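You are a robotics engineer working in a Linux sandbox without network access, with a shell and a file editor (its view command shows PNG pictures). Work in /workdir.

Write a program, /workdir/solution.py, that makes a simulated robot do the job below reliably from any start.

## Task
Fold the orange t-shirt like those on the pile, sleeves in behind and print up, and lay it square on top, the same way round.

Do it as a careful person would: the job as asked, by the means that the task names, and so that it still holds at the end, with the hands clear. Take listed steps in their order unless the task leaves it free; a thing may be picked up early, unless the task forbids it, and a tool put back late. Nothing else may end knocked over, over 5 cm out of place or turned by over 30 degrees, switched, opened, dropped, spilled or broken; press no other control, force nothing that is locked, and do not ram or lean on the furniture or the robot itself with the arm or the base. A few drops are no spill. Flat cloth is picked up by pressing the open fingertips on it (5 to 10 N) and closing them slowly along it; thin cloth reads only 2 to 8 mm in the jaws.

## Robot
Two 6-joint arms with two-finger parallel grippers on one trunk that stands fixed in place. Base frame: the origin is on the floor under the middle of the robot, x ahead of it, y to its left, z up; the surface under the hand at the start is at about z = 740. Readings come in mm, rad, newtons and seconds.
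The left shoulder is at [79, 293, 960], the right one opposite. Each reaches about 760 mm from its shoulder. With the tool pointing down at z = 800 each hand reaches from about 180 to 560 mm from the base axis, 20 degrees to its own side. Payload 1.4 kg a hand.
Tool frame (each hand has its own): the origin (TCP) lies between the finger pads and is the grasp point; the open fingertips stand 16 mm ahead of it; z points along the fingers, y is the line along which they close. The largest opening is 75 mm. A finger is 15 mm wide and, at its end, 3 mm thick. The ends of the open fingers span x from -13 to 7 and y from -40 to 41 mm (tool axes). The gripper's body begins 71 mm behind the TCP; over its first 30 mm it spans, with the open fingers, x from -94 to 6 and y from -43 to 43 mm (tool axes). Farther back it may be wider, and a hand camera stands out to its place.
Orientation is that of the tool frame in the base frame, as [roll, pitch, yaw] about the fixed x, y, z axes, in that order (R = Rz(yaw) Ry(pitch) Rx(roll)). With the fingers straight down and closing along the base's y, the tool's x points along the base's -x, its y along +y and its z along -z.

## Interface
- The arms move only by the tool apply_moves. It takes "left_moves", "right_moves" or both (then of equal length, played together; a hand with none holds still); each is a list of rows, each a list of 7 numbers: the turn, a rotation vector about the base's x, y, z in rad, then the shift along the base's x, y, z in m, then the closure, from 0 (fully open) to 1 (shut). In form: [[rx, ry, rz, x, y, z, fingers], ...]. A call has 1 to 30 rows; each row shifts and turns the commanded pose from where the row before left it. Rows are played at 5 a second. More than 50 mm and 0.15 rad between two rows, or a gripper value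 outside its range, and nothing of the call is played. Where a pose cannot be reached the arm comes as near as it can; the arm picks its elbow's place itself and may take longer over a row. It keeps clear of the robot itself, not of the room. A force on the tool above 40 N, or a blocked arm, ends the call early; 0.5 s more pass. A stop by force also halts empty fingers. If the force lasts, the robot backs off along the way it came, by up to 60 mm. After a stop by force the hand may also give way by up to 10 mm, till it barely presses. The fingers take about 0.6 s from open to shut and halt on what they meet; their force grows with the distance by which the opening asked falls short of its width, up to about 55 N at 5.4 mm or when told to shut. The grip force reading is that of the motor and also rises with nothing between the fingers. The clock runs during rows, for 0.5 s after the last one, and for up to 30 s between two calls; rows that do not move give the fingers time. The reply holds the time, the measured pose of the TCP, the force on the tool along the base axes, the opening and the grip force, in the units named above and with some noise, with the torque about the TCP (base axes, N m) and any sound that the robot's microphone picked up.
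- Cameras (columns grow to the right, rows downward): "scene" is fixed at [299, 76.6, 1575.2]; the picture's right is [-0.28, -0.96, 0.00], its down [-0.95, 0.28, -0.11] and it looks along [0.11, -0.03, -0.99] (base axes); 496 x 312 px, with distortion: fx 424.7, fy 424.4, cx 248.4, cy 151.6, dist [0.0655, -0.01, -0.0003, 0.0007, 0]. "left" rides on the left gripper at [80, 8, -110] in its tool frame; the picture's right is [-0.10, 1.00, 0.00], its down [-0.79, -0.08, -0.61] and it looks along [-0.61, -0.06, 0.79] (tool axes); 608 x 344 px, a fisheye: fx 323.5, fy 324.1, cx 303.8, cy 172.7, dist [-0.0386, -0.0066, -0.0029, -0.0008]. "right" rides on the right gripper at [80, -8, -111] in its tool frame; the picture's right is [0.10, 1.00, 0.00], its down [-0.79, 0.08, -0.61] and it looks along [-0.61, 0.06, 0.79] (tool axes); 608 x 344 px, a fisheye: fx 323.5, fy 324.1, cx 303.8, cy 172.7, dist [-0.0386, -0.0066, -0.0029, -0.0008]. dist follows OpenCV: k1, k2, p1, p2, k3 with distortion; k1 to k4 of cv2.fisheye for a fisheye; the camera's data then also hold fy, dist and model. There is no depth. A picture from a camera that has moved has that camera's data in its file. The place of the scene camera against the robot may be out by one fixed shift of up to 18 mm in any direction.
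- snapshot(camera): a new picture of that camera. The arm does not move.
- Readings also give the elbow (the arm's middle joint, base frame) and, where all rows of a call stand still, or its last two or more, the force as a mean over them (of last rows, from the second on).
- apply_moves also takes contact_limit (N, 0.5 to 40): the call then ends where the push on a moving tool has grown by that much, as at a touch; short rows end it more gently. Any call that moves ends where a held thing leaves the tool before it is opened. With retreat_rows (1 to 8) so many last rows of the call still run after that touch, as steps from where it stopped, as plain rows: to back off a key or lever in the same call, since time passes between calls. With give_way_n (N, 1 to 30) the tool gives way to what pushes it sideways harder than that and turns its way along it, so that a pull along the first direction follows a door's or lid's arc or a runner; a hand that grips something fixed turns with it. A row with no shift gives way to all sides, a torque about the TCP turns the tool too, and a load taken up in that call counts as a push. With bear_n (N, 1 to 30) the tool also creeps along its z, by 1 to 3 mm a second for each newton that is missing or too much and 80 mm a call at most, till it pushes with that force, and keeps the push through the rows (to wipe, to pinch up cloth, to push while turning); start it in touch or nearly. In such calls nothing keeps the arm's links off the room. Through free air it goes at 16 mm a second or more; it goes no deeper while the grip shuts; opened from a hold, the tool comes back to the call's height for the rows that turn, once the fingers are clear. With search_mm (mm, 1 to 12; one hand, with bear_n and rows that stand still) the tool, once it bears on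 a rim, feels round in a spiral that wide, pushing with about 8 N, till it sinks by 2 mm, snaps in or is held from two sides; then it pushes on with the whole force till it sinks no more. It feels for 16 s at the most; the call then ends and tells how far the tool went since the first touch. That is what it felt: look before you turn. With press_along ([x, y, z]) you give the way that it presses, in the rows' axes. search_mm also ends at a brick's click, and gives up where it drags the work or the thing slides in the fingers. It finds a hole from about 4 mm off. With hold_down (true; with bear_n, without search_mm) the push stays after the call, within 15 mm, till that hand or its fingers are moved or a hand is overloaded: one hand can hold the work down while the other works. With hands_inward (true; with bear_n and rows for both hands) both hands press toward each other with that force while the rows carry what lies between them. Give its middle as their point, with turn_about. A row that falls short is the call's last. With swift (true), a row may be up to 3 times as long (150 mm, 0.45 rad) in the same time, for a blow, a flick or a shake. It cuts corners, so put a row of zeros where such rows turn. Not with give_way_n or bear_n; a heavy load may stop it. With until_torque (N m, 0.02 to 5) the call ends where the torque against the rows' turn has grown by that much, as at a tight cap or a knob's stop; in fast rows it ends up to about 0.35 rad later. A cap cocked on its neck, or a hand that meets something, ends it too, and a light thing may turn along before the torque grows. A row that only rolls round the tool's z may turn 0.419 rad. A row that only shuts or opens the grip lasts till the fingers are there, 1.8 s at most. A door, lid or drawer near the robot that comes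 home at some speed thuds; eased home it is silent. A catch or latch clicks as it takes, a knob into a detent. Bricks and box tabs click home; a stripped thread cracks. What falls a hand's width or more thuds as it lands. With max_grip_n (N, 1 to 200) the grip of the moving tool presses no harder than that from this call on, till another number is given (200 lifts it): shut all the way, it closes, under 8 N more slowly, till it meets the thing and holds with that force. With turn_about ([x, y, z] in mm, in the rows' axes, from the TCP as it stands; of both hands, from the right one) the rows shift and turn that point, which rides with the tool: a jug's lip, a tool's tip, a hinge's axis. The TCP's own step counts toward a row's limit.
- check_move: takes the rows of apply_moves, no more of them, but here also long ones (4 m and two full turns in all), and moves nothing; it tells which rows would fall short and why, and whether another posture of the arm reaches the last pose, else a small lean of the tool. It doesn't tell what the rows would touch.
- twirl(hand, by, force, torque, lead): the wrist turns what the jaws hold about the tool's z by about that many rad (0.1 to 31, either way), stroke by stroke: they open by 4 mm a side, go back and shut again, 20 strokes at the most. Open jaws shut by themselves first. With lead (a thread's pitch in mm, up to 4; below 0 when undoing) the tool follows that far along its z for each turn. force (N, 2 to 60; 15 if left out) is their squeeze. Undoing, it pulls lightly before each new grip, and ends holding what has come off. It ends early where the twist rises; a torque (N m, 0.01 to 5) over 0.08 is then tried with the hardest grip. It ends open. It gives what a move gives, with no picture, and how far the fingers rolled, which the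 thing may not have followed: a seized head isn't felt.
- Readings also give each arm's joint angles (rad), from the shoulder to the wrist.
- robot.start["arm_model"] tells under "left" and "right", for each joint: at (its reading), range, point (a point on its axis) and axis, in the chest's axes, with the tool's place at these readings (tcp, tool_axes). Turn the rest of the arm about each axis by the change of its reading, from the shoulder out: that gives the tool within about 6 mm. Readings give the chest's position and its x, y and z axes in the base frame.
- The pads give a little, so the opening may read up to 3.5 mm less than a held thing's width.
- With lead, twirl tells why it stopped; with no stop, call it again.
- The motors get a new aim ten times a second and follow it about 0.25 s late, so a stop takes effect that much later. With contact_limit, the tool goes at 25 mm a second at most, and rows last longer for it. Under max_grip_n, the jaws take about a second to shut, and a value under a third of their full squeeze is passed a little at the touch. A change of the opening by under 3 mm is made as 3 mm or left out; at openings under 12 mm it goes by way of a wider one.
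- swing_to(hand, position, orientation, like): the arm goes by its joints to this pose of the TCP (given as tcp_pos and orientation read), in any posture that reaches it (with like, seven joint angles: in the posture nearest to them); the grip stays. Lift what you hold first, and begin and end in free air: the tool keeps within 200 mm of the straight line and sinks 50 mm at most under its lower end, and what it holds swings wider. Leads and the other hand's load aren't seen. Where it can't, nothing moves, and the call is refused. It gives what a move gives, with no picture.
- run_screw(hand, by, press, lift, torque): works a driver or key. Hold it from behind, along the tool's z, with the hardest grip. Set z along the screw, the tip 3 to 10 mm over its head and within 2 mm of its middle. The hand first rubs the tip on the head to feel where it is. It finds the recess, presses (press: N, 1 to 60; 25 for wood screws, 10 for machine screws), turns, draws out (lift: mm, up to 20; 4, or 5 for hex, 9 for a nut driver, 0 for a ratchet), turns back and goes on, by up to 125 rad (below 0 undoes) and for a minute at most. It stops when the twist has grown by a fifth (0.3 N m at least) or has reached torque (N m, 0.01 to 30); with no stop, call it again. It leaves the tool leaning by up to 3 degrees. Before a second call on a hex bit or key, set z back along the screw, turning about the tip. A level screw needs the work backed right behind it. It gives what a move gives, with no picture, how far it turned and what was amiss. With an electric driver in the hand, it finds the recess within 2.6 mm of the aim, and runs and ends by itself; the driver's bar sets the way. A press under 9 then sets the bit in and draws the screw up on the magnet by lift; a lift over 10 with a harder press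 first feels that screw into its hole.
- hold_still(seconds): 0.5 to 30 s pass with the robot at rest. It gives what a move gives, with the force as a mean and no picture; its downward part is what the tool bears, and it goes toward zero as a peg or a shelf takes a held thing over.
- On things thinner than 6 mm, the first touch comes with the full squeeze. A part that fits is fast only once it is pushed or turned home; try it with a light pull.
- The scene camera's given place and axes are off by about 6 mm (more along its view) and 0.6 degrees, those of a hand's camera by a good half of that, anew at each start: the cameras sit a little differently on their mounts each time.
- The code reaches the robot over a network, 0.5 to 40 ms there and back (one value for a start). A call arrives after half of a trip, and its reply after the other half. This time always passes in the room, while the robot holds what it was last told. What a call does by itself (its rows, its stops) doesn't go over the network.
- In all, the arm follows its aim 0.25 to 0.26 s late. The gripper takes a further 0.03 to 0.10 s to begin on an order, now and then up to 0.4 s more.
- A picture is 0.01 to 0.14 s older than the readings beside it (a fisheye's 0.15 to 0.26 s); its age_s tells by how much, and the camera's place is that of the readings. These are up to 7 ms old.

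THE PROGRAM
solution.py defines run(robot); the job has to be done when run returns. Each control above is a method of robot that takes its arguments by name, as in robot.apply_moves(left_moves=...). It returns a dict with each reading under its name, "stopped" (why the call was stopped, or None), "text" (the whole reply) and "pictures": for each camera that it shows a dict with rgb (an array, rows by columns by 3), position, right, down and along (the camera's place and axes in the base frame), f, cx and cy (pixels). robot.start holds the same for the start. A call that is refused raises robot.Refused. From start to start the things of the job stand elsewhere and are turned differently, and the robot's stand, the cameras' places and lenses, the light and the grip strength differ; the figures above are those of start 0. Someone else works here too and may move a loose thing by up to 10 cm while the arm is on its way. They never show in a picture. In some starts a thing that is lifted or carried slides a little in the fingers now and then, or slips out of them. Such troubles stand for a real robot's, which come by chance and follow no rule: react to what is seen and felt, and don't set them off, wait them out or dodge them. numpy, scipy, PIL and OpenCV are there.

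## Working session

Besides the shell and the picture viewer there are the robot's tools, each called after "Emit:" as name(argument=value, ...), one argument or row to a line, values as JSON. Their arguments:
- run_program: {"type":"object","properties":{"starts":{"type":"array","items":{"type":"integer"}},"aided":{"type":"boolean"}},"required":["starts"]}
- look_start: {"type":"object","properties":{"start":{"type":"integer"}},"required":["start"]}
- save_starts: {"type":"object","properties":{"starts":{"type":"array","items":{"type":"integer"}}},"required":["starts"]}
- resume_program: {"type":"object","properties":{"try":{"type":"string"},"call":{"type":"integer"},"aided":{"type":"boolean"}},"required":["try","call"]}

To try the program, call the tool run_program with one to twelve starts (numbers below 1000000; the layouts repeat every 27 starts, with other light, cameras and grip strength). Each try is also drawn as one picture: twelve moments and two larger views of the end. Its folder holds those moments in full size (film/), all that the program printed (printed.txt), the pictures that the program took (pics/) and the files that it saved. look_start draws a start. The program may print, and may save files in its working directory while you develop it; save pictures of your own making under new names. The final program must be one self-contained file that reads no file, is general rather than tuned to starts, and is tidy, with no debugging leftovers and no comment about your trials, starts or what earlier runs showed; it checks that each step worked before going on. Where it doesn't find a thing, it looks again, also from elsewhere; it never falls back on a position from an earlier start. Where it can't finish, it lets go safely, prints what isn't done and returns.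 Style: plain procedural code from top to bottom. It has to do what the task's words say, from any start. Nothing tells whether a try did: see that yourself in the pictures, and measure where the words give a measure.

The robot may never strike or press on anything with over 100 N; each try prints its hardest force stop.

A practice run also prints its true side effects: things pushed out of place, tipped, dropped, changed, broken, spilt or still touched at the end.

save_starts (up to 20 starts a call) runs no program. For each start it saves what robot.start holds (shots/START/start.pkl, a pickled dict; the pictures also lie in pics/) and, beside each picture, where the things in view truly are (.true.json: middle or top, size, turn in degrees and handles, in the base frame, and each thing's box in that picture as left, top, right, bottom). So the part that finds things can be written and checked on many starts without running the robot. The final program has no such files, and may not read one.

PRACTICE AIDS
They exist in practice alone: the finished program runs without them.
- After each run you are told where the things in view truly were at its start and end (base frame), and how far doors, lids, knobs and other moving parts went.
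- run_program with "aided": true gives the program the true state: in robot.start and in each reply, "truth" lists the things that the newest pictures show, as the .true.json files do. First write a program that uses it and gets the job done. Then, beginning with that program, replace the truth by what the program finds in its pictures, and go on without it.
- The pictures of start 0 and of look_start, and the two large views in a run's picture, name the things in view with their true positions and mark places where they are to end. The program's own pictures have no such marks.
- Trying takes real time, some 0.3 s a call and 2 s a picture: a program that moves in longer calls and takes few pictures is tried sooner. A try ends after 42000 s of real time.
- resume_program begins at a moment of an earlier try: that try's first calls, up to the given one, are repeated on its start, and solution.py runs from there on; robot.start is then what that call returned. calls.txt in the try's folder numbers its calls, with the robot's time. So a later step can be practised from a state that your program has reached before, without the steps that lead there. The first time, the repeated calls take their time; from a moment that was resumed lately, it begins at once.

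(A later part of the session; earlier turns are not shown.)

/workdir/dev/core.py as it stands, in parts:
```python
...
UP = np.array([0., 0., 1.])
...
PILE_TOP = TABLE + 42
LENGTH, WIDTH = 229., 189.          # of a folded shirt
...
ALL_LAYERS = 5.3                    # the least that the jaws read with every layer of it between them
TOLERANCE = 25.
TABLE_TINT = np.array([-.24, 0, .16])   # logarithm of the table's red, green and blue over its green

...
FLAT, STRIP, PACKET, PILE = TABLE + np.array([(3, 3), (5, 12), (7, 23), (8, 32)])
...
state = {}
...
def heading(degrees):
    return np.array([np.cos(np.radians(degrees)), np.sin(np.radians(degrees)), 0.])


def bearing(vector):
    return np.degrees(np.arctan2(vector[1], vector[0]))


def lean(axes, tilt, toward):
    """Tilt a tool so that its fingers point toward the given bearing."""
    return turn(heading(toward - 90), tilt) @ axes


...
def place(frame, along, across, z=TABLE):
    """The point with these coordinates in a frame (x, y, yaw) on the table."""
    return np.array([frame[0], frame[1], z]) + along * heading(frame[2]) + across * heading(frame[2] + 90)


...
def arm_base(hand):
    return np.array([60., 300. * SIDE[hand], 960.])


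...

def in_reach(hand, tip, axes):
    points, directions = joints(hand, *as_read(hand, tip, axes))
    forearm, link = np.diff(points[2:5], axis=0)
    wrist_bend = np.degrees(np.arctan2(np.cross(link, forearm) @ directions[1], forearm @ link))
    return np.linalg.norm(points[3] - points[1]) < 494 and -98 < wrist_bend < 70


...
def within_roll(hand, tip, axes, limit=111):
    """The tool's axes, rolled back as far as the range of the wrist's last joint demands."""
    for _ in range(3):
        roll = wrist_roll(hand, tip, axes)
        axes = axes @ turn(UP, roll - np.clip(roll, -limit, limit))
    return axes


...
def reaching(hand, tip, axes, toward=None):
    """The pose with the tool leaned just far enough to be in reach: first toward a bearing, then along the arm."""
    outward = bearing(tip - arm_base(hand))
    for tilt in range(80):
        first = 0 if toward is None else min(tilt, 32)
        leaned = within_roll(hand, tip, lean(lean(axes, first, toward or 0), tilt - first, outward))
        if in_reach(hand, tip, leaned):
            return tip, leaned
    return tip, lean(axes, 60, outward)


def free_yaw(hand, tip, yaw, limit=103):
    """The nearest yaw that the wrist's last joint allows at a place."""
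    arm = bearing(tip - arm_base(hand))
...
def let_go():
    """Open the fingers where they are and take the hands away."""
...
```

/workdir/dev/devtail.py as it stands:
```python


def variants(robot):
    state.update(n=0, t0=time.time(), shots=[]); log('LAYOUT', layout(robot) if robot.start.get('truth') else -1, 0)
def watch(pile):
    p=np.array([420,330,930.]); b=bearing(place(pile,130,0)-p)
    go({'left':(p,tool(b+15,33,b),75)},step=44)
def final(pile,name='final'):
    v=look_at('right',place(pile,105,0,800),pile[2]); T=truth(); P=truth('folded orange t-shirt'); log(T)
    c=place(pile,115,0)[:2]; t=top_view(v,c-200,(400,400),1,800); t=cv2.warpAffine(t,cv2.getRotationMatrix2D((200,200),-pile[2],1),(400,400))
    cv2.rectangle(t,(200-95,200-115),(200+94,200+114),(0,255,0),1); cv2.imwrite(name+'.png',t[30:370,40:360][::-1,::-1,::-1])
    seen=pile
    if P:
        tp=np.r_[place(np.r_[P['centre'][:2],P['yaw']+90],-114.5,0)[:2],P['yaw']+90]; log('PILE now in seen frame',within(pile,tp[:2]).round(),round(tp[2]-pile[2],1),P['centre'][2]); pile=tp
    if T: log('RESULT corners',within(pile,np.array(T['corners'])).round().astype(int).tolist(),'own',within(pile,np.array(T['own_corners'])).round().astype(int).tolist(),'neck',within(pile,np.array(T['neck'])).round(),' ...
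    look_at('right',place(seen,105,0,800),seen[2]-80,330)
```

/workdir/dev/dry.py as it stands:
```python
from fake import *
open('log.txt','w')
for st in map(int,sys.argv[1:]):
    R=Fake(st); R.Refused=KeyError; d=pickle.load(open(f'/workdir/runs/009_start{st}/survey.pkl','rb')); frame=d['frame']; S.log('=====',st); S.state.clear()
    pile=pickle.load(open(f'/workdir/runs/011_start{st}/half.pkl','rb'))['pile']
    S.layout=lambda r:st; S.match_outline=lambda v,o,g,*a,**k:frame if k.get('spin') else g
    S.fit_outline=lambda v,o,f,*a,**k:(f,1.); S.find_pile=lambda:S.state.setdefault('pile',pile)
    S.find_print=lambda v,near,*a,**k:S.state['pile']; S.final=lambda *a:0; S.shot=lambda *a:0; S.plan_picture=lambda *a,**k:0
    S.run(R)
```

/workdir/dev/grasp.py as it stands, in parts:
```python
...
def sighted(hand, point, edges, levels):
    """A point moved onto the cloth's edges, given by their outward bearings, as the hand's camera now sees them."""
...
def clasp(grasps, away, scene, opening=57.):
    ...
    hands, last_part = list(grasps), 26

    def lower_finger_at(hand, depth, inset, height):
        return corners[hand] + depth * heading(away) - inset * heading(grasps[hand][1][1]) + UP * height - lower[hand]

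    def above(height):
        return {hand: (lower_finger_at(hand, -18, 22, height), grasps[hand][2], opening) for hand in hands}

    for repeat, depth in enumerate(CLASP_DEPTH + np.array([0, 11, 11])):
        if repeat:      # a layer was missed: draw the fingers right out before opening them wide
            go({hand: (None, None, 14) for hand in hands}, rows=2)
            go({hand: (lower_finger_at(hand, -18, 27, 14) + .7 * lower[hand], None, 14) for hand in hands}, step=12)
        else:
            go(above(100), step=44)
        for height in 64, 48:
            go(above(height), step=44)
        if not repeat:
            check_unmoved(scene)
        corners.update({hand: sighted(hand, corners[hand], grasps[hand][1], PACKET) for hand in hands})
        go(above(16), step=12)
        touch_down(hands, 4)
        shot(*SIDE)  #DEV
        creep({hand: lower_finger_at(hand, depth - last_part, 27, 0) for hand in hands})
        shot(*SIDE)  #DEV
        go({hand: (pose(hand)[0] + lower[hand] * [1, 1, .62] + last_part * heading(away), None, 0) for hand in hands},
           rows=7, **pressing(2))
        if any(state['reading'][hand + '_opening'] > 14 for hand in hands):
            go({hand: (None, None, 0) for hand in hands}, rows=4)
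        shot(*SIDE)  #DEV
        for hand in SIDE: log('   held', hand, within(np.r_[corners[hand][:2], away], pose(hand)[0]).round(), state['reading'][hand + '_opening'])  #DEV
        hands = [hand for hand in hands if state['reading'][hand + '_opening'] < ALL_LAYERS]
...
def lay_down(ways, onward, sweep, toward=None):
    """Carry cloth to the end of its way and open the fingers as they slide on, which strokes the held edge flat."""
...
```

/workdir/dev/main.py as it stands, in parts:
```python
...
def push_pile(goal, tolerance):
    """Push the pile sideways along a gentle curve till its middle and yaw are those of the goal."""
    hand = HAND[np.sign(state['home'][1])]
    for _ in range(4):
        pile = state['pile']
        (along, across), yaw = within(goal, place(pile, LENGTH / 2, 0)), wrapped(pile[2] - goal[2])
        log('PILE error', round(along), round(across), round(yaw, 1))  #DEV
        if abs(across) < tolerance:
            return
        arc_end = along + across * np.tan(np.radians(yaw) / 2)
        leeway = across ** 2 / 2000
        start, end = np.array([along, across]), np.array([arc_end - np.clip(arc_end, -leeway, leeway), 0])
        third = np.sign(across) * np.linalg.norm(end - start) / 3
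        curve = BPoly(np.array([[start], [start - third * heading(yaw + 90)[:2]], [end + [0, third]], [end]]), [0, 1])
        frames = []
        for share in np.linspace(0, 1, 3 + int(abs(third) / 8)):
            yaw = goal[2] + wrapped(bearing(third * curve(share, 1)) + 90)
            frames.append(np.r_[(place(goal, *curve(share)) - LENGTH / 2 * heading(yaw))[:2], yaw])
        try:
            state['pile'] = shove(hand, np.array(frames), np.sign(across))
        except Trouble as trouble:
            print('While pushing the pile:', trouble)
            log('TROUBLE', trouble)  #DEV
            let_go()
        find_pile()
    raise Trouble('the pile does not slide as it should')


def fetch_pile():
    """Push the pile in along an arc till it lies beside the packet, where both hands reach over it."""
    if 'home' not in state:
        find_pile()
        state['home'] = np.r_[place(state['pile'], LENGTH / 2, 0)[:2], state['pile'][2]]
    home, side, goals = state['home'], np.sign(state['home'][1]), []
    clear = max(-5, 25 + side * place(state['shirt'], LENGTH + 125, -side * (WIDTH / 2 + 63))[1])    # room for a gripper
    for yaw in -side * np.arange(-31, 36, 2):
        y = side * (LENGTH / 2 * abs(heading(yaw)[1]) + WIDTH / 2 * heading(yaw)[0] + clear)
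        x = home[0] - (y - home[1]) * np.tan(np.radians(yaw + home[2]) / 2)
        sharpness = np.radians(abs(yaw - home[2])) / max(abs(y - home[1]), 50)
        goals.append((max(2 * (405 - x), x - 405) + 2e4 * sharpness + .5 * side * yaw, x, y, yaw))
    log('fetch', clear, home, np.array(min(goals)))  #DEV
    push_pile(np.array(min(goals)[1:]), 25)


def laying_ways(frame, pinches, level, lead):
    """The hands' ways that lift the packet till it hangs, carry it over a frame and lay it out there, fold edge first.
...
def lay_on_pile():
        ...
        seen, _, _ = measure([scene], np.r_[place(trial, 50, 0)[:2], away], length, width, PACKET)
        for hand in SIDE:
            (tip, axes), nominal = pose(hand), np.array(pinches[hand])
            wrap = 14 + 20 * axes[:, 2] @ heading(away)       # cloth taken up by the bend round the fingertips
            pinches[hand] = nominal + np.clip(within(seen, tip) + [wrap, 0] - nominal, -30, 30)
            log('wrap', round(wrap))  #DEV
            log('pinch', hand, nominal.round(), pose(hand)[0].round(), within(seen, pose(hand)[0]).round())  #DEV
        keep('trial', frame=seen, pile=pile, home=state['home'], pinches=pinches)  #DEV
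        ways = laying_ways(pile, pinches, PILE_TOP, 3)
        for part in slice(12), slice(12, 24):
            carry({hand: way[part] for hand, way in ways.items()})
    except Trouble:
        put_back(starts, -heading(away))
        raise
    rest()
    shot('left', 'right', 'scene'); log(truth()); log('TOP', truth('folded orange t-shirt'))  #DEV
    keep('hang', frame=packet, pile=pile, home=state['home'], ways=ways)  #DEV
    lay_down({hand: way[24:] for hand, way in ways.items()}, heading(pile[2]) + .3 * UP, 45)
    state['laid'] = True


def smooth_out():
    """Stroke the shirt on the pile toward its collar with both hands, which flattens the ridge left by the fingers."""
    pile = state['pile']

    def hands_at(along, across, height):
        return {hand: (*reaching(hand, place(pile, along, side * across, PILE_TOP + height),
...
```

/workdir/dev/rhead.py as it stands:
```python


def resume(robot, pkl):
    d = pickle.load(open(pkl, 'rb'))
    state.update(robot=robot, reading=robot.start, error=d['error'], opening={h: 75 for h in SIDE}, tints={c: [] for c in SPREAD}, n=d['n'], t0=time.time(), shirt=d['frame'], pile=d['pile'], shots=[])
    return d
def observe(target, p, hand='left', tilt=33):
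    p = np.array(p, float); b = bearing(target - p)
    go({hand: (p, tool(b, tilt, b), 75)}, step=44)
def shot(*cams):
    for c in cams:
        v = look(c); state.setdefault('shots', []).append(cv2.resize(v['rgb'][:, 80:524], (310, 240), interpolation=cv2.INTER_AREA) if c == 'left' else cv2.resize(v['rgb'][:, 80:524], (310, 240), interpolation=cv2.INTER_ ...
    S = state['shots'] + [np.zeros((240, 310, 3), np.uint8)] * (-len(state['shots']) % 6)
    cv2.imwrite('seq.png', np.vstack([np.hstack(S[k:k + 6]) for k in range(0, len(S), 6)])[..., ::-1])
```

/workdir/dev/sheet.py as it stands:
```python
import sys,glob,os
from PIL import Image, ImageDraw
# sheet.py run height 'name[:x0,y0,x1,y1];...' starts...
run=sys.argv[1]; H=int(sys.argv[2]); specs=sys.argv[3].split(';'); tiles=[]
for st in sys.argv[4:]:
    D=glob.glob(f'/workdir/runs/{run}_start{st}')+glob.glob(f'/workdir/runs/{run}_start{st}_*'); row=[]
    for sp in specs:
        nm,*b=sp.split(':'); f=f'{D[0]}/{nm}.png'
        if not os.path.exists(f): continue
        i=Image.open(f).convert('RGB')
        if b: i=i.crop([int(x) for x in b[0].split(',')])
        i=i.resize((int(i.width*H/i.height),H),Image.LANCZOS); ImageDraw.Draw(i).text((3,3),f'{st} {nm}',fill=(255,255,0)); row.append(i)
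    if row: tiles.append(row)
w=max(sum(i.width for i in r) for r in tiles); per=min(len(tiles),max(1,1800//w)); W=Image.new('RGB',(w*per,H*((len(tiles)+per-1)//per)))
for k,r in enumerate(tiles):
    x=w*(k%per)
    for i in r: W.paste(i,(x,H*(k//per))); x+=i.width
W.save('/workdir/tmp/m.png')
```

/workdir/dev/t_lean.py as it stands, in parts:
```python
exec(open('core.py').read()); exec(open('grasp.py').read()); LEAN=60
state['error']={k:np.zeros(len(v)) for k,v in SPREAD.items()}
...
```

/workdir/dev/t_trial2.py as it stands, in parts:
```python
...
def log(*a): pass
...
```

```bash
cd /workdir/dev; cat > t_sight.py <<'EOF'
import sys,re,glob,numpy as np
rows={'left':[],'right':[]}
for f in sorted(sum([glob.glob(f'/workdir/runs/{r}_start*/log.txt') for r in sys.argv[1:]],[])):
    X=open(f).read()
    if 'offset' not in X or 'held' not in X: continue
    post=X.split('STEP laying')[1] if 'STEP laying' in X else X
    if 'held' not in post: continue
    first=post.split('held')[0]
    s=f.split('/')[3]
    for h in rows:
        o=[0 if x=='None' else float(x) for x in re.findall(f'offset {h} (\\S+)',first)]
        if len(o)<4: continue
        td=[l for l in first.split('\n') if ' touch_down ' in l][-1]
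        z=float(re.search(r'\|%s \[(.*?)\]'%h[0],td)[1].split()[2]); t=re.search(r'\|%s .*?tilt=(\d+)'%h[0],td)[1]
        held=re.search(f'held {h} \\[(.*?)\\] (\\S+)',post)
        rows[h].append((z,o[0]+o[2],o[1]+o[3]))
        s+=f'  {h[0]} z{z:.0f} t{t} end {o[0]+o[2]:5.1f} side {o[1]+o[3]:5.1f} held [{held[1]:9}] {held[2]:5}'
    print(s)
for h,r in rows.items():
    r=np.array(r); print(h,'mean',r.mean(0).round(1),'sd',r.std(0).round(1),'slope',[np.polyfit(r[:,0]-767,r[:,k],1).round(2).tolist() for k in (1,2)],'corr',np.corrcoef(r.T)[0].round(2))
EOF
python3 t_sight.py 049 048; python3 t_sight.py 045
```

```text
049_start432  l z770 t64 end   2.5 side   5.5 held [ 72. -27.] 8.8    r z765 t66 end  20.5 side   4.9 held [66. 26.  ] 7.5  
049_start433  l z772 t65 end  -3.0 side   4.4 held [ 65. -29.] 6.7    r z775 t65 end  16.4 side -14.4 held [69. 20.  ] 5.8  
049_start435  l z777 t65 end  -6.1 side  -5.1 held [ 68. -28.] 7.8    r z785 t67 end   0.5 side -16.6 held [64. 27.  ] 5.1  
049_start436  l z770 t64 end  -2.6 side   3.5 held [ 66. -30.] 2.9    r z776 t65 end   8.7 side  -7.7 held [67. 22.  ] 7.5  
049_start438  l z774 t63 end -16.0 side   7.8 held [ 67. -28.] 8.2    r z768 t64 end   5.8 side -12.2 held [65. 27.  ] 8.3  
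049_start439  l z768 t61 end  -1.9 side   5.5 held [ 69. -28.] 6.6    r z776 t65 end   8.4 side -14.8 held [67. 27.  ] 8.2  
049_start440  l z769 t60 end  -0.0 side   5.1 held [ 73. -30.] 4.1    r z774 t65 end  10.2 side -13.8 held [65. 31.  ] 3.7  
049_start441  l z771 t65 end -13.8 side  11.3 held [ 68. -29.] 7.0    r z775 t65 end  -4.6 side -17.8 held [66. 26.  ] 7.0  
049_start442  l z770 t65 end -11.2 side  17.3 held [ 69. -31.] 7.0    r z767 t64 end   9.0 side  -6.9 held [67. 23.  ] 7.5  
049_start443  l z771 t65 end -12.8 side   2.5 held [ 70. -31.] 6.0    r z773 t65 end   9.2 side -10.4 held [70. 20.  ] 7.7  
049_start444  l z767 t62 end  -0.4 side   5.4 held [ 69. -29.] 7.2    r z768 t64 end  15.7 side  -0.0 held [67. 25.  ] 8.4  
049_start607  l z768 t63 end -13.0 side  12.9 held [ 70. -30.] 7.8    r z765 t64 end   9.5 side -12.6 held [62. 25.  ] 6.8  
left mean [770.6  -6.5   6.3] sd [2.7 6.2 5.4] slope [[-0.74, -3.88], [-0.99, 9.89]] corr [ 1.   -0.32 -0.49]
right mean [772.2   9.1 -10.2] sd [5.6 6.5 6.5] slope [[-0.6, 12.26], [-0.72, -6.41]] corr [ 1.   -0.52 -0.62]
045_start405  l z767 t57 end  -4.0 side   0.3 held [ 64. -29.] 8.0    r z760 t59 end  14.2 side   8.1 held [60. 34.  ] 7.0  
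045_start406  l z769 t58 end   3.2 side   2.0 held [ 67. -28.] 9.0    r z769 t58 end   7.9 side  -3.1 held [63. 22.  ] 8.6  
045_start408  l z770 t53 end  -7.1 side  -1.3 held [ 59. -31.] 7.8    r z773 t54 end  11.2 side -14.5 held [61. 25.  ] 8.1  
045_start409  l z765 t57 end  -8.3 side   2.3 held [ 61. -27.] 6.8    r z774 t57 end   0.5 side -17.0 held [60. 23.  ] 5.0  
045_start411  l z766 t55 end  -7.4 side   3.7 held [ 58. -29.] 8.8    r z757 t55 end  15.7 side   5.4 held [62. 30.  ] 6.1  
045_start412  l z768 t54 end  -3.3 side   2.3 held [ 63. -30.] 7.8    r z763 t53 end  15.9 side   0.1 held [63. 24.  ] 9.0  
045_start413  l z767 t53 end  -8.7 side  -0.3 held [ 59. -29.] 5.1    r z774 t54 end   6.5 side  -9.1 held [64. 23.  ] 8.2  
045_start414  l z770 t58 end -11.2 side   3.7 held [ 69. -30.] 7.5    r z766 t57 end  -0.5 side -13.0 held [60. 30.  ] 7.3  
045_start415  l z769 t57 end -15.3 side  17.7 held [ 59. -26.] 3.8    r z769 t57 end   3.1 side -13.0 held [62. 25.  ] 8.0  
045_start416  l z764 t57 end -10.4 side   2.8 held [ 70. -29.] 9.2    r z767 t57 end   5.6 side  -3.8 held [63. 23.  ] 7.8  
045_start417  l z764 t54 end  -5.9 side   5.1 held [ 49. -33.] 7.4    r z767 t54 end  15.2 side -14.8 held [48. 33.  ] 5.0  
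045_start418  l z769 t54 end  -4.1 side  -3.4 held [ 63. -32.] 8.0    r z768 t54 end  16.5 side -11.8 held [52. 19.  ] 8.0  
left mean [767.3  -6.9   2.9] sd [2.1 4.5 5. ] slope [[0.19, -6.93], [-0.03, 2.9]] corr [ 1.    0.09 -0.01]
right mean [767.2   9.3  -7.2] sd [5.1 6.  8. ] slope [[-0.62, 9.47], [-1.27, -6.89]] corr [ 1.   -0.52 -0.8 ]
```

```bash
cd /workdir/dev; cat > t_sight2.py <<'EOF'
import sys,re,glob,ast,numpy as np
rows={'left':[],'right':[]}
for f in sorted(sum([glob.glob(f'/workdir/runs/{r}_start*/log.txt') for r in sys.argv[1:]],[])):
    X=open(f).read()
    if 'offset' not in X or 'held' not in X or 'TRIAL' not in X: continue
    post=X.split('STEP laying')[1] if 'STEP laying' in X else X
    if 'TRIAL' not in post: continue
    first=post.split('held')[0]
    nheld=len(re.findall('held left',post.split('\npinch')[0]))
    if nheld>1: continue
    s=f.split('/')[3]
    t=ast.literal_eval(re.search(r'TRIAL (.*)',post)[1]); mm=np.array(re.findall(r'-?\d+\.?\d*',re.findall('MEASURE.*',post.split('KEEP trial')[0])[-1]),float)
    a=np.radians(mm[2]); R2=np.array([[np.cos(a),-np.sin(a)],[np.sin(a),np.cos(a)]]); w2=lambda p:((np.array(p)[...,:2]-mm[:2])@R2)
    mid=np.sort(w2(t['corners'])[:,1])[[0,1,2,3]].mean() if t else np.nan
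    for h,sd in ('left',1),('right',-1):
        o=[0 if x=='None' else float(x) for x in re.findall(f'offset {h} (\\S+)',first)]
        td=[l for l in first.split('\n') if ' touch_down ' in l][-1]
        z=float(re.search(r'\|%s \[(.*?)\]'%h[0],td)[1].split()[2])
        held=re.search(f'held {h} \\[(.*?)\\] (\\S+)',post); hv=np.array(held[1].split(),float)
        pv=np.array(re.findall(r'\[(.*?)\]',re.search(f'pinch {h}.*',post)[0])[-1].split(),float)
        ins=95-sd*pv[1]; sighted=-sd*hv[1]; meas=sighted-(o[1]+o[3])
        rows[h].append((z,ins-sighted,ins-meas,o[1]+o[3],pv[0]+hv[0],pv[0]+hv[0]-o[0]-o[2]))
        s+=f'  {h[0]} z{z:.0f} inset trial {ins:3.0f} sighted {sighted:3.0f} meas {meas:3.0f} | along {pv[0]:3.0f} depth {hv[0]:3.0f}/{hv[0]-o[0]-o[2]:3.0f} op {held[2]:4}'
    print(s,f'truemid {mid:.0f}')
for h,r in rows.items():
    r=np.array(r); print(h,'mean',r.mean(0).round(1),'sd',r.std(0).round(1),'corr z',np.corrcoef(r.T)[0].round(2),'slope',np.polyfit(r[:,0]-767,r[:,1],1).round(2))
EOF
python3 t_sight2.py 045 049
```

```text
045_start405  l z767 inset trial  28 sighted  29 meas  29 | along 147 depth  64/ 68 op 8.0   r z760 inset trial  30 sighted  34 meas  26 | along 140 depth  60/ 46 op 7.0  truemid -4
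045_start406  l z769 inset trial  27 sighted  28 meas  26 | along 144 depth  67/ 64 op 9.0   r z769 inset trial  22 sighted  22 meas  25 | along 152 depth  63/ 55 op 8.6  truemid -2
045_start408  l z770 inset trial  29 sighted  31 meas  32 | along 153 depth  59/ 66 op 7.8   r z773 inset trial  41 sighted  25 meas  39 | along 160 depth  61/ 50 op 8.1  truemid 4
045_start409  l z765 inset trial  24 sighted  27 meas  25 | along 154 depth  61/ 69 op 6.8   r z774 inset trial  47 sighted  23 meas  40 | along 153 depth  60/ 59 op 5.0  truemid -6
045_start411  l z766 inset trial  36 sighted  29 meas  25 | along 147 depth  58/ 65 op 8.8   r z757 inset trial  28 sighted  30 meas  25 | along 135 depth  62/ 46 op 6.1  truemid 3
045_start412  l z768 inset trial  17 sighted  30 meas  28 | along 147 depth  63/ 66 op 7.8   r z763 inset trial  27 sighted  24 meas  24 | along 137 depth  63/ 47 op 9.0  truemid 2
045_start413  l z767 inset trial  37 sighted  29 meas  29 | along 158 depth  59/ 68 op 5.1   r z774 inset trial  37 sighted  23 meas  32 | along 149 depth  64/ 57 op 8.2  truemid -5
045_start414  l z770 inset trial  32 sighted  30 meas  26 | along 138 depth  69/ 80 op 7.5   r z766 inset trial  43 sighted  30 meas  43 | along 138 depth  60/ 61 op 7.3  truemid 2
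045_start416  l z764 inset trial  32 sighted  29 meas  26 | along 147 depth  70/ 80 op 9.2   r z767 inset trial  30 sighted  23 meas  27 | along 152 depth  63/ 57 op 7.8  truemid 0
045_start417  l z764 inset trial  33 sighted  33 meas  28 | along 139 depth  49/ 55 op 7.4   r z767 inset trial  42 sighted  33 meas  48 | along 137 depth  48/ 33 op 5.0  truemid -1
045_start418  l z769 inset trial  34 sighted  32 meas  35 | along 143 depth  63/ 67 op 8.0   r z768 inset trial  36 sighted  19 meas  31 | along 140 depth  52/ 36 op 8.0  truemid -1
049_start432  l z770 inset trial  25 sighted  27 meas  21 | along 143 depth  72/ 69 op 8.8   r z765 inset trial  18 sighted  26 meas  21 | along 142 depth  66/ 46 op 7.5  truemid 2
049_start433  l z772 inset trial  16 sighted  29 meas  25 | along 153 depth  65/ 68 op 6.7   r z775 inset trial  49 sighted  20 meas  34 | along 160 depth  69/ 53 op 5.8  truemid 12
049_start438  l z774 inset trial  37 sighted  28 meas  20 | along 138 depth  67/ 83 op 8.2   r z768 inset trial  37 sighted  27 meas  39 | along 143 depth  65/ 59 op 8.3  truemid 7
049_start439  l z768 inset trial  22 sighted  28 meas  23 | along 160 depth  69/ 71 op 6.6   r z776 inset trial  45 sighted  27 meas  42 | along 152 depth  67/ 59 op 8.2  truemid 0
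049_start441  l z771 inset trial  23 sighted  29 meas  18 | along 157 depth  68/ 82 op 7.0   r z775 inset trial  35 sighted  26 meas  44 | along 155 depth  66/ 71 op 7.0  truemid 2
049_start442  l z770 inset trial  15 sighted  31 meas  14 | along 129 depth  69/ 80 op 7.0   r z767 inset trial  42 sighted  23 meas  30 | along 140 depth  67/ 58 op 7.5  truemid 6
049_start443  l z771 inset trial  32 sighted  31 meas  29 | along 153 depth  70/ 83 op 6.0   r z773 inset trial  39 sighted  20 meas  30 | along 151 depth  70/ 61 op 7.7  truemid 3
049_start444  l z767 inset trial  25 sighted  29 meas  24 | along 149 depth  69/ 69 op 7.2   r z768 inset trial  36 sighted  25 meas  25 | along 137 depth  67/ 51 op 8.4  truemid 6
049_start607  l z768 inset trial  27 sighted  30 meas  17 | along 157 depth  70/ 83 op 7.8   r z765 inset trial  42 sighted  25 meas  38 | along 148 depth  62/ 53 op 6.8  truemid -2
left mean [768.5  -1.9   2.6   4.5 212.8 219.7] sd [ 2.6  6.5  6.2  4.8  9.7 11.1] corr z [ 1.   -0.15  0.03  0.24  0.16  0.24] slope [-0.37 -1.34]
right mean [768.5  11.    3.2  -7.9 208.8 198.9] sd [ 5.1  9.3  5.8  7.8 10.9 14.3] corr z [ 1.    0.69  0.09 -0.76  0.7   0.72] slope [1.27 9.15]
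```

```bash
cd /workdir/dev; for s in 436 440 435; do echo == $s; sed -n '/STEP laying/,/KEEP hang/p' ../runs/049_start$s/log.txt | grep -E "offset|held|pinch|MEASURE|wrap|TROUBLE|TRIAL" | cut -c1-420; done; python3 sheet.py 049 225 'turned:0,0,400,400;trial;laid;final' 435 436 438 440
```

```text
== 436
MEASURE [ 725.   244.9 -175.7] 223 189
   offset left -1.2265964050310614
   offset left 3.016087182069901
   offset left -1.3583091025514538
   offset left 0.5119575461127028
   offset right 3.605072958835267
   offset right -7.835546593523159
   offset right 5.115042854815302
   offset right 0.10520472656844894
   held left [ 66. -30.] 2.9
   held right [67. 22.] 7.5
   offset left -33.717345656224886
   offset left -8.171200990458185
   offset left -0.23470358798051993
   offset left 0.040777624447878136
   held left [ 71. -28.] 8.4
   held right [69. 21.] 7.5
pinch [344.9 215.3   4.3] {'left': array([164.,  62.]), 'right': array([166., -62.])}
TRIAL {'name': 'orange t-shirt', 'centre': [478.0, 233.0, 756.0], 'corners': [[387.0, 148.0, 759.0], [555.0, 131.0, 750.0], [526.0, 330.0, 751.0], [400.0, 336.0, 754.0]], 'top_z': 809.0, 'own_corners': [[532.0, 267.0, 790.0], [542.0, 144.0, 768.0], [482.0, 271.0, 745.0], [493.0, 190.0, 748.0]], 'lies_open': 0.22, 'neck': [518.0, 211.0, 779.0]}
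MEASURE [401.5 241.3  -5. ] 216 186
wrap 14
pinch left [164.  62.] [531. 291. 769.] [124.  60.]
wrap 19
pinch right [166. -62.] [541. 169. 772.] [145. -60.]
== 440
MEASURE [ 715.7  279.9 -166.3] 227 194
   offset left 1.9713450784166895
   offset left 4.493453977575281
   offset left -1.985196288057065
   offset left 0.6032729050359751
   offset right 4.045031642324819
   offset right -12.236674417757618
   offset right 6.201509555897085
   offset right -1.5697575547844371
   held left [ 73. -30.] 4.1
   held right [65. 31.] 3.7
   offset left -5.855758089033482
   offset left 0.2504181686711542
   offset left -0.08642231571874692
   offset left 0.03208727392121258
   offset right -29.013906875301775
   offset right -1.5922524928351103
   offset right 0.2517352381426068
   offset right 0.017027876237081352
   held left [ 83. -28.] 8.5
   held right [78. 26.] 8.5
pinch [345.6 199.4  13.7] {'left': array([156.,  63.]), 'right': array([159., -63.])}
TRIAL {'name': 'orange t-shirt', 'centre': [468.0, 239.0, 757.0], 'corners': [[364.0, 326.0, 751.0], [396.0, 140.0, 756.0], [566.0, 163.0, 752.0], [509.0, 350.0, 763.0]], 'top_z': 814.0, 'own_corners': [[509.0, 307.0, 802.0], [556.0, 170.0, 757.0], [494.0, 276.0, 745.0], [484.0, 211.0, 749.0]], 'lies_open': 0.22, 'neck': [520.0, 226.0, 787.0]}
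MEASURE [387.2 225.1  11.9] 222 205
wrap 14
pinch left [156.  63.] [507. 303. 768.] [134.  51.]
wrap 22
pinch right [159. -63.] [542. 186. 774.] [143. -70.]
== 435
MEASURE [ 715.7  249.6 -177.9] 219 187
   offset left -8.445696044068047
   offset left -4.859569935699363
   offset left 2.3551174880807277
   offset left -0.251520655623112
   offset right -6.128564060605981
   offset right -15.120291710413694
   offset right 6.669934634618652
   offset right -1.497612466259906
   held left [ 68. -28.] 7.8
   held right [64. 27.] 5.1
   offset right -15.571057925396289
   offset right -17.126241327731393
   offset right 7.870942476673507
   offset right -3.314930637406377
   held left [ 69. -29.] 7.8
   held right [73. 27.] 5.8
pinch [330.8 252.3   2.1] {'left': array([166.,  43.]), 'right': array([163., -43.])}
TROUBLE a move was stopped (stopped in row 2 (right hand): the arm was blocked; the commanded pose is now the measured one)
MEASURE [ 755.2  238.3 -179.9] 197 192
   offset left 5.98486778356095
   offset left -16.15566431011234
   offset left -3.1797954914341866
   offset left 0.6471924434435892
   offset right None
   offset right -30.12791988102544
   offset right -5.089697690617028
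   offset right -1.254228691207866
   held left [ 55. -32.] 7.5
   held right [52. 26.] 6.1
pinch [364.6 241.1   0.1] {'left': array([175.,  44.]), 'right': array([178., -44.])}
TRIAL {'name': 'orange t-shirt', 'centre': [518.0, 250.0, 755.0], 'corners': [[428.0, 340.0, 759.0], [448.0, 154.0, 748.0], [588.0, 161.0, 750.0], [574.0, 339.0, 759.0]], 'top_z': 807.0, 'own_corners': [[567.0, 307.0, 798.0], [568.0, 181.0, 763.0], [566.0, 289.0, 744.0], [529.0, 217.0, 747.0]], 'lies_open': 0.19, 'neck': [538.0, 249.0, 769.0]}
MEASURE [441.  242.5   3.8] 195 166
wrap 14
pinch left [175.  44.] [566. 288. 770.] [128.  37.]
wrap 21
pinch right [178. -44.] [569. 203. 779.] [125. -48.]
TROUBLE the shirt was not found
TROUBLE the pile was not found
```

View /workdir/tmp/m.png

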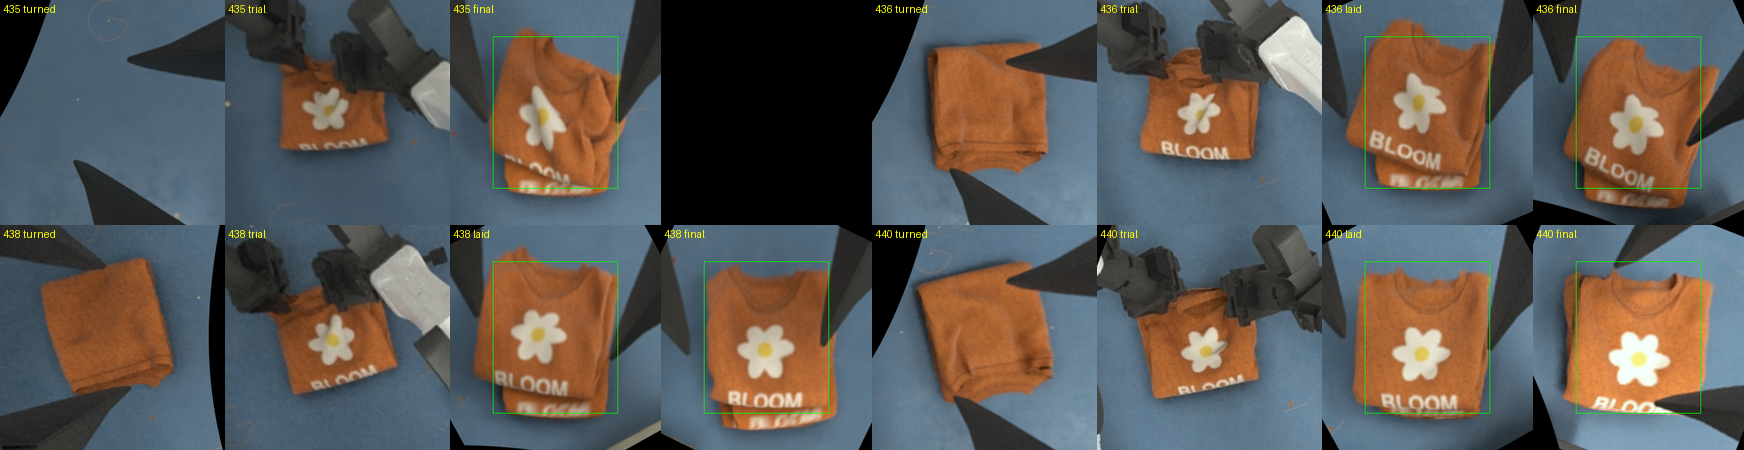

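```bash
cd /workdir/dev; cat > t_goal2.py <<'EOF'
exec(open('devhead.py').read()); exec(open('core.py').read())
homes=[(457,-440,.4),(454,-393,7.8),(441,-461,-12.2),(335,-304,-25.2),(400,-478,31.8),(409,-405,-10.8),(355,-442,20),(424,-426,17.4),(440,-452,-7.2),(460,-361,-13.8),(507,-378,-6.2),(371,-511,6.7),(330,-480,30),(500,-330,-30),(500,-480,30),(330,-480,-30),(330,-320,25),(520,-330,10)]
def best(home,clear,sw,near,nw):
    side=-1; goals=[]
    for yaw in -side*np.arange(-31,36,2):
        y = side * (LENGTH / 2 * abs(heading(yaw)[1]) + WIDTH / 2 * heading(yaw)[0] + clear)
        across=max(abs(y-home[1]),50)
        for s in sw:
            x = home[0] - (y - home[1]) * np.tan(np.radians(yaw + home[2]) / 2)+s*across**2/2000
            sharp=np.radians(abs(yaw-home[2]))/across+.002*abs(s)
            stretch=max(0,.2*(x-410)+.75*side*yaw)
            goals.append((max(nw*(near-x),x-405,0)+3*stretch+2e4*sharp+.3*side*yaw,x,y,yaw,s))
    return np.round(min(goals),1)
for h in homes:
    print(h,best(h,0,[0],380,1.5),best(h,0,[0,.5,1,-.5,-1],380,1.5),best(h,0,[0,.5,1,-.5,-1],365,2))
EOF
python3 t_goal2.py
```

```text
(457, -440, 0.4) [  15.   403.4 -126.6   19.     0. ] [  15.   403.4 -126.6   19.     0. ] [  15.   403.4 -126.6   19.     0. ]
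(454, -393, 7.8) [   2.7  403.5 -117.8   13.     0. ] [   2.7  403.5 -117.8   13.     0. ] [   2.7  403.5 -117.8   13.     0. ]
(441, -461, -12.2) [  32.2  404.3 -134.    25.     0. ] [  32.2  404.3 -134.    25.     0. ] [  32.2  404.3 -134.    25.     0. ]
(335, -304, -25.2) [  36.8  388.9 -104.1   -5.     0. ] [  36.8  388.9 -104.1   -5.     0. ] [  36.8  388.9 -104.1   -5.     0. ]
(400, -478, 31.8) [  96.8  354.  -123.8  -17.     0. ] [  75.9  380.8 -104.1   -5.     1. ] [  64.4  366.3 -114.6  -11.     0.5]
(409, -405, -10.8) [  25.   403.5 -117.8   13.     0. ] [  25.   403.5 -117.8   13.     0. ] [  25.   403.5 -117.8   13.     0. ]
(355, -442, 20) [  95.9  346.7 -123.8  -17.     0. ] [  77.5  377.9 -111.2   -9.     1. ] [  66.7  361.4 -117.8  -13.     0.5]
(424, -426, 17.4) [  22.8  382.9 -100.4   -3.     0. ] [  22.8  382.9 -100.4   -3.     0. ] [  14.5  365.4 -100.4    3.     0. ]
(440, -452, -7.2) [  23.8  406.4 -126.6   19.     0. ] [  23.8  406.4 -126.6   19.     0. ] [  23.8  406.4 -126.6   19.     0. ]
(460, -361, -13.8) [  81.9  419.2 -143.1   35.     0. ] [  81.9  419.2 -143.1   35.     0. ] [  81.9  419.2 -143.1   35.     0. ]
(507, -378, -6.2) [  92.4  446.7 -143.1   35.     0. ] [  92.4  446.7 -143.1   35.     0. ] [  92.4  446.7 -143.1   35.     0. ]
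(371, -511, 6.7) [  19.5  379.  -111.2   -9.     0. ] [  19.5  379.  -111.2   -9.     0. ] [  11.6  365.  -104.1   -5.     0. ]
(330, -480, 30) [ 160.7  314.9 -134.   -25.     0. ] [ 135.9  352.8 -123.8  -17.     1. ] [ 118.8  363.9 -129.3  -21.     1. ]
(500, -330, -30) [ 194.6  505.1 -136.2   27.     0. ] [ 194.6  505.1 -136.2   27.     0. ] [ 194.6  505.1 -136.2   27.     0. ]
(500, -480, 30) [  21.7  381.5 -104.1    5.     0. ] [  21.7  381.5 -104.1    5.     0. ] [  17.2  369.4 -111.2    9.     0. ]
(330, -480, -30) [  33.3  405.7 -107.7    7.     0. ] [  33.3  405.7 -107.7    7.     0. ] [  33.3  405.7 -107.7    7.     0. ]
(330, -320, 25) [ 175.3  319.9 -126.6  -19.     0. ] [ 175.3  319.9 -126.6  -19.     0. ] [ 173.8  323.3 -129.3  -21.     0. ]
(520, -330, 10) [  72.2  467.4 -126.6   19.     0. ] [  72.2  467.4 -126.6   19.     0. ] [  72.2  467.4 -126.6   19.     0. ]
```

```bash
cd /workdir/dev; python3 - <<'EOF'
import re
def sub(f,a,b):
    s=open(f).read(); assert s.count(a)==1,(f,a,s.count(a)); open(f,'w').write(s.replace(a,b))
sub('core.py','''def in_reach(hand, tip, axes):
    points, directions''','''def shortfall(hand, tip, axes):
    """By how much a pose overtaxes the arm's length or the bend of its wrist."""
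    points, directions''')
sub('core.py','''    return np.linalg.norm(points[3] - points[1]) < 494 and -98 < wrist_bend < 70
''','''    return max(np.linalg.norm(points[3] - points[1]) - 494, -98 - wrist_bend, wrist_bend - 70)


def in_reach(hand, tip, axes):
    return shortfall(hand, tip, axes) < 0
''')
sub('core.py','''    """The pose with the tool leaned just far enough to be in reach: first toward a bearing, then along the arm."""
    outward = bearing(tip - arm_base(hand))
    for tilt in range(80):
        first = 0 if toward is None else min(tilt, 32)
        leaned = within_roll(hand, tip, lean(lean(axes, first, toward or 0), tilt - first, outward))
        if in_reach(hand, tip, leaned):
            return tip, leaned
    return tip, lean(axes, 60, outward)
''','''    """The pose with the tool leaned just far enough to be in reach: first toward a bearing, then along the arm.

    The fingers always point somewhat downward. Where no such lean will do, gives the one that comes nearest."""
    outward, tried = bearing(tip - arm_base(hand)), []
    for tilt in range(80):
        first = 0 if toward is None else min(tilt, 32)
        leaned = within_roll(hand, tip, lean(lean(axes, first, toward or 0), tilt - first, outward))
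        if tried and (tried[-1][0] < 0 or leaned[2, 2] > -.28):
            break
        tried.append((shortfall(hand, tip, leaned), tilt, leaned))
    return tip, min(tried)[2]
''')
sub('grasp.py','CLASP_DEPTH + np.array([0, 11, 11])','CLASP_DEPTH + np.array([0, 7, 11])')
sub('grasp.py','''        corners.update({hand: sighted(hand, corners[hand], grasps[hand][1], PACKET) for hand in hands})''',
'''        corners.update({hand: sighted(hand, corners[hand], grasps[hand][1][:1], PACKET) for hand in hands})''')
sub('grasp.py','lower_finger_at(hand, -18, 22, height)','lower_finger_at(hand, -18, 21, height)')
sub('grasp.py','lower_finger_at(hand, -18, 27, 14)','lower_finger_at(hand, -18, 24, 14)')
sub('grasp.py','lower_finger_at(hand, depth - last_part, 27, 0)','lower_finger_at(hand, depth - last_part, 24, 0)')
sub('main.py','''    """Push the pile in along an arc till it lies beside the packet, where both hands reach over it."""''',
'''    """Push the pile in till it lies beside the packet, at the place that both hands reach best by a gentle curve."""''')
sub('main.py','''        x = home[0] - (y - home[1]) * np.tan(np.radians(yaw + home[2]) / 2)
        sharpness = np.radians(abs(yaw - home[2])) / max(abs(y - home[1]), 50)
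        goals.append((max(2 * (405 - x), x - 405) + 2e4 * sharpness + .5 * side * yaw, x, y, yaw))
''','''        travel = max(abs(y - home[1]), 50)
        for swerve in np.linspace(-1, 1, 5):
            x = home[0] - (y - home[1]) * np.tan(np.radians(yaw + home[2]) / 2) + swerve * SWERVE * travel ** 2
            sharpness = np.radians(abs(yaw - home[2])) / travel + 4 * SWERVE * abs(swerve)
            stretch = max(0, .2 * (x - 410) + .75 * side * yaw)     # how far the farther hand would have to lean
            goals.append((max(2 * (374 - x), x - 405, 0) + 2e4 * sharpness + 3 * stretch + .3 * side * yaw, x, y, yaw))
''')
sub('main.py','leeway = across ** 2 / 2000','leeway = SWERVE * across ** 2')
sub('core.py','''TOLERANCE = 25.
''','''SWERVE = 1 / 2000                   # how far a pushed pile can be steered off its arc, over the square of its travel
TOLERANCE = 25.
''')
sub('main.py','''        ways = laying_ways(pile, pinches, PILE_TOP, 3)
''','''        aim = np.r_[place(pile, 0, 16 * heading(pile[2])[1])[:2], pile[2]]      # allows for the arms' outward drift
        ways = laying_ways(aim, pinches, PILE_TOP, 3)
''')
sub('main.py','''    lay_down({hand: way[24:] for hand, way in ways.items()}, heading(pile[2]) + .3 * UP, 45)
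    state['laid'] = True
''','''    state['laid'] = True
    try:
        lay_down({hand: way[24:] for hand, way in ways.items()}, heading(pile[2]) + .42 * UP, 45)
    except Trouble as trouble:
        print('While laying the shirt down:', trouble)
        log('TROUBLE', trouble)  #DEV
        let_go()
''')
EOF
sh mk.sh core.py grasp.py main.py devtail.py rhead.py; cp /workdir/tmp/dry/log.txt /workdir/tmp/dry_old.txt; time python3 dry.py 0 1 2 3 4 5 6 7 8 9 10 11 12 13 2>&1 | tail -20; grep -c '??' /workdir/tmp/dry/log.txt; grep -E '=====|\?\?|^fetch' /workdir/tmp/dry/log.txt | cut -c1-170
```

```text
The shirt lies folded on the pile.
The shirt lies folded on the pile.
Traceback (most recent call last):
  File "/workdir/dev/dry.py", line 4, in <module>
    R=Fake(st); R.Refused=KeyError; d=pickle.load(open(f'/workdir/runs/009_start{st}/survey.pkl','rb')); frame=d['frame']; S.log('=====',st); S.state.clear()
                                                  ~~~~^^^^^^^^^^^^^^^^^^^^^^^^^^^^^^^^^^^^^^^^^^^^^^^^
FileNotFoundError: [Errno 2] No such file or directory: '/workdir/runs/009_start2/survey.pkl'
0
===== 0
fetch -5 [ 450.2 -441.2   -0.5] [  13.9  403.4 -118.8   17. ]
===== 1
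fetch -5 [ 454.4 -393.8    7. ] [   3.6  404.9 -112.8   13. ]
real	0m15.648s
user	0m15.605s
sys	0m0.189s
```

```bash
cd /workdir/dev; time python3 dry.py 0 1 3 4 6 7 8 9 10 11 12 13 2>&1 | tail -20; grep -c '??' /workdir/tmp/dry/log.txt; grep -E '=====|\?\?|^fetch' /workdir/tmp/dry/log.txt | cut -c1-170; grep -c '??' /workdir/tmp/dry_old.txt
```

```text
The shirt lies folded on the pile.
The shirt lies folded on the pile.
The shirt lies folded on the pile.
The shirt lies folded on the pile.
The shirt lies folded on the pile.
The shirt lies folded on the pile.
The shirt lies folded on the pile.
The shirt lies folded on the pile.
The shirt lies folded on the pile.
The shirt lies folded on the pile.
The shirt lies folded on the pile.
The shirt lies folded on the pile.
19
===== 0
fetch -5 [ 450.2 -441.2   -0.5] [  13.9  403.4 -118.8   17. ]
===== 1
fetch -5 [ 454.4 -393.8    7. ] [   3.6  404.9 -112.8   13. ]
===== 3
fetch -5 [ 441.8 -459.6  -12.5] [  32.7  405.6 -129.    25. ]
===== 4
fetch -5 [ 329.8 -305.7  -25. ] [ 35.2 385.1 -99.1  -5. ]
===== 6
fetch -5 [ 399.2 -478.5   31.4] [ 72.2 375.6 -95.4  -3. ]
===== 7
fetch -5 [ 415.3 -406.2  -10.9] [  26.6  404.8 -115.9   15. ]
===== 8
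fetch -5 [ 343.3 -430.3   18.9] [  80.9  372.6 -109.6  -11. ]
===== 9
fetch -5 [ 426.3 -420.2   17.4] [ 19.2 373.  -91.5   1. ]
===== 10
fetch -5 [ 441.5 -451.3   -7.3] [  23.9  402.2 -124.3   21. ]
===== 11
fetch -5 [ 455.1 -360.3  -14.3] [  76.5  414.5 -138.1   35. ]
===== 12
fetch -5 [ 501.8 -378.6   -6.4] [  85.   440.4 -138.1   35. ]
===== 13
   ?? limit left [196. -55. 836.] q6 84 span 352
   ?? limit left [189. -96. 828.] q6 90 span 372
   ?? limit left [189. -96. 794.] q6 90 span 365
   ?? limit left [189. -96. 778.] q6 90 span 363
   ?? limit left [189. -96. 752.] q6 90 span 361
   ?? limit left [189. -96. 752.] q6 90 span 361
   ?? limit left [189. -96. 752.] q6 90 span 361
   ?? limit left [189. -96. 752.] q6 90 span 361
   ?? limit left [189. -96. 752.] q6 90 span 361
   ?? limit left [189. -96. 752.] q6 90 span 361
   ?? limit left [189. -96. 745.] q6 90 span 361
   ?? limit left [189. -96. 745.] q6 90 span 361
   ?? limit left [189. -96. 745.] q6 90 span 361
   ?? limit left [189. -96. 745.] q6 90 span 361
   ?? limit left [189. -96. 745.] q6 90 span 361
   ?? limit left [ 192. -100.  745.] q6 90 span 365
   ?? limit left [ 194. -103.  745.] q6 90 span 369
   ?? limit left [ 196. -107.  745.] q6 90 span 374
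   ?? limit left [ 199. -110.  745.] q6 90 span 378
fetch -5 [ 377.9 -515.4    8.6] [  18.9  372.2 -102.7   -7. ]
0
real	1m44.676s
user	1m43.264s
sys	0m1.115s
```

```bash
cd /workdir/runs; ls | sed -E 's/.*start([0-9]+).*/\1/' | awk '{c[$1%27]++} END{for(k in c) print k, c[k]}' | sort -n | tr '\n' ';'; echo; ls /workdir/shots 2>/dev/null | tr '\n' ' '; ls | grep -E "start(2|5|29|32|56|59)$"
```

```text
0 31;1 33;2 2;3 23;4 23;5 3;6 23;7 22;8 24;9 22;10 21;11 23;12 22;13 32;
0 1 10 11 12 13 2 3 4 5 6 7 8 9 004_start5
005_start2
006_start2
006_start5
007_start5
```

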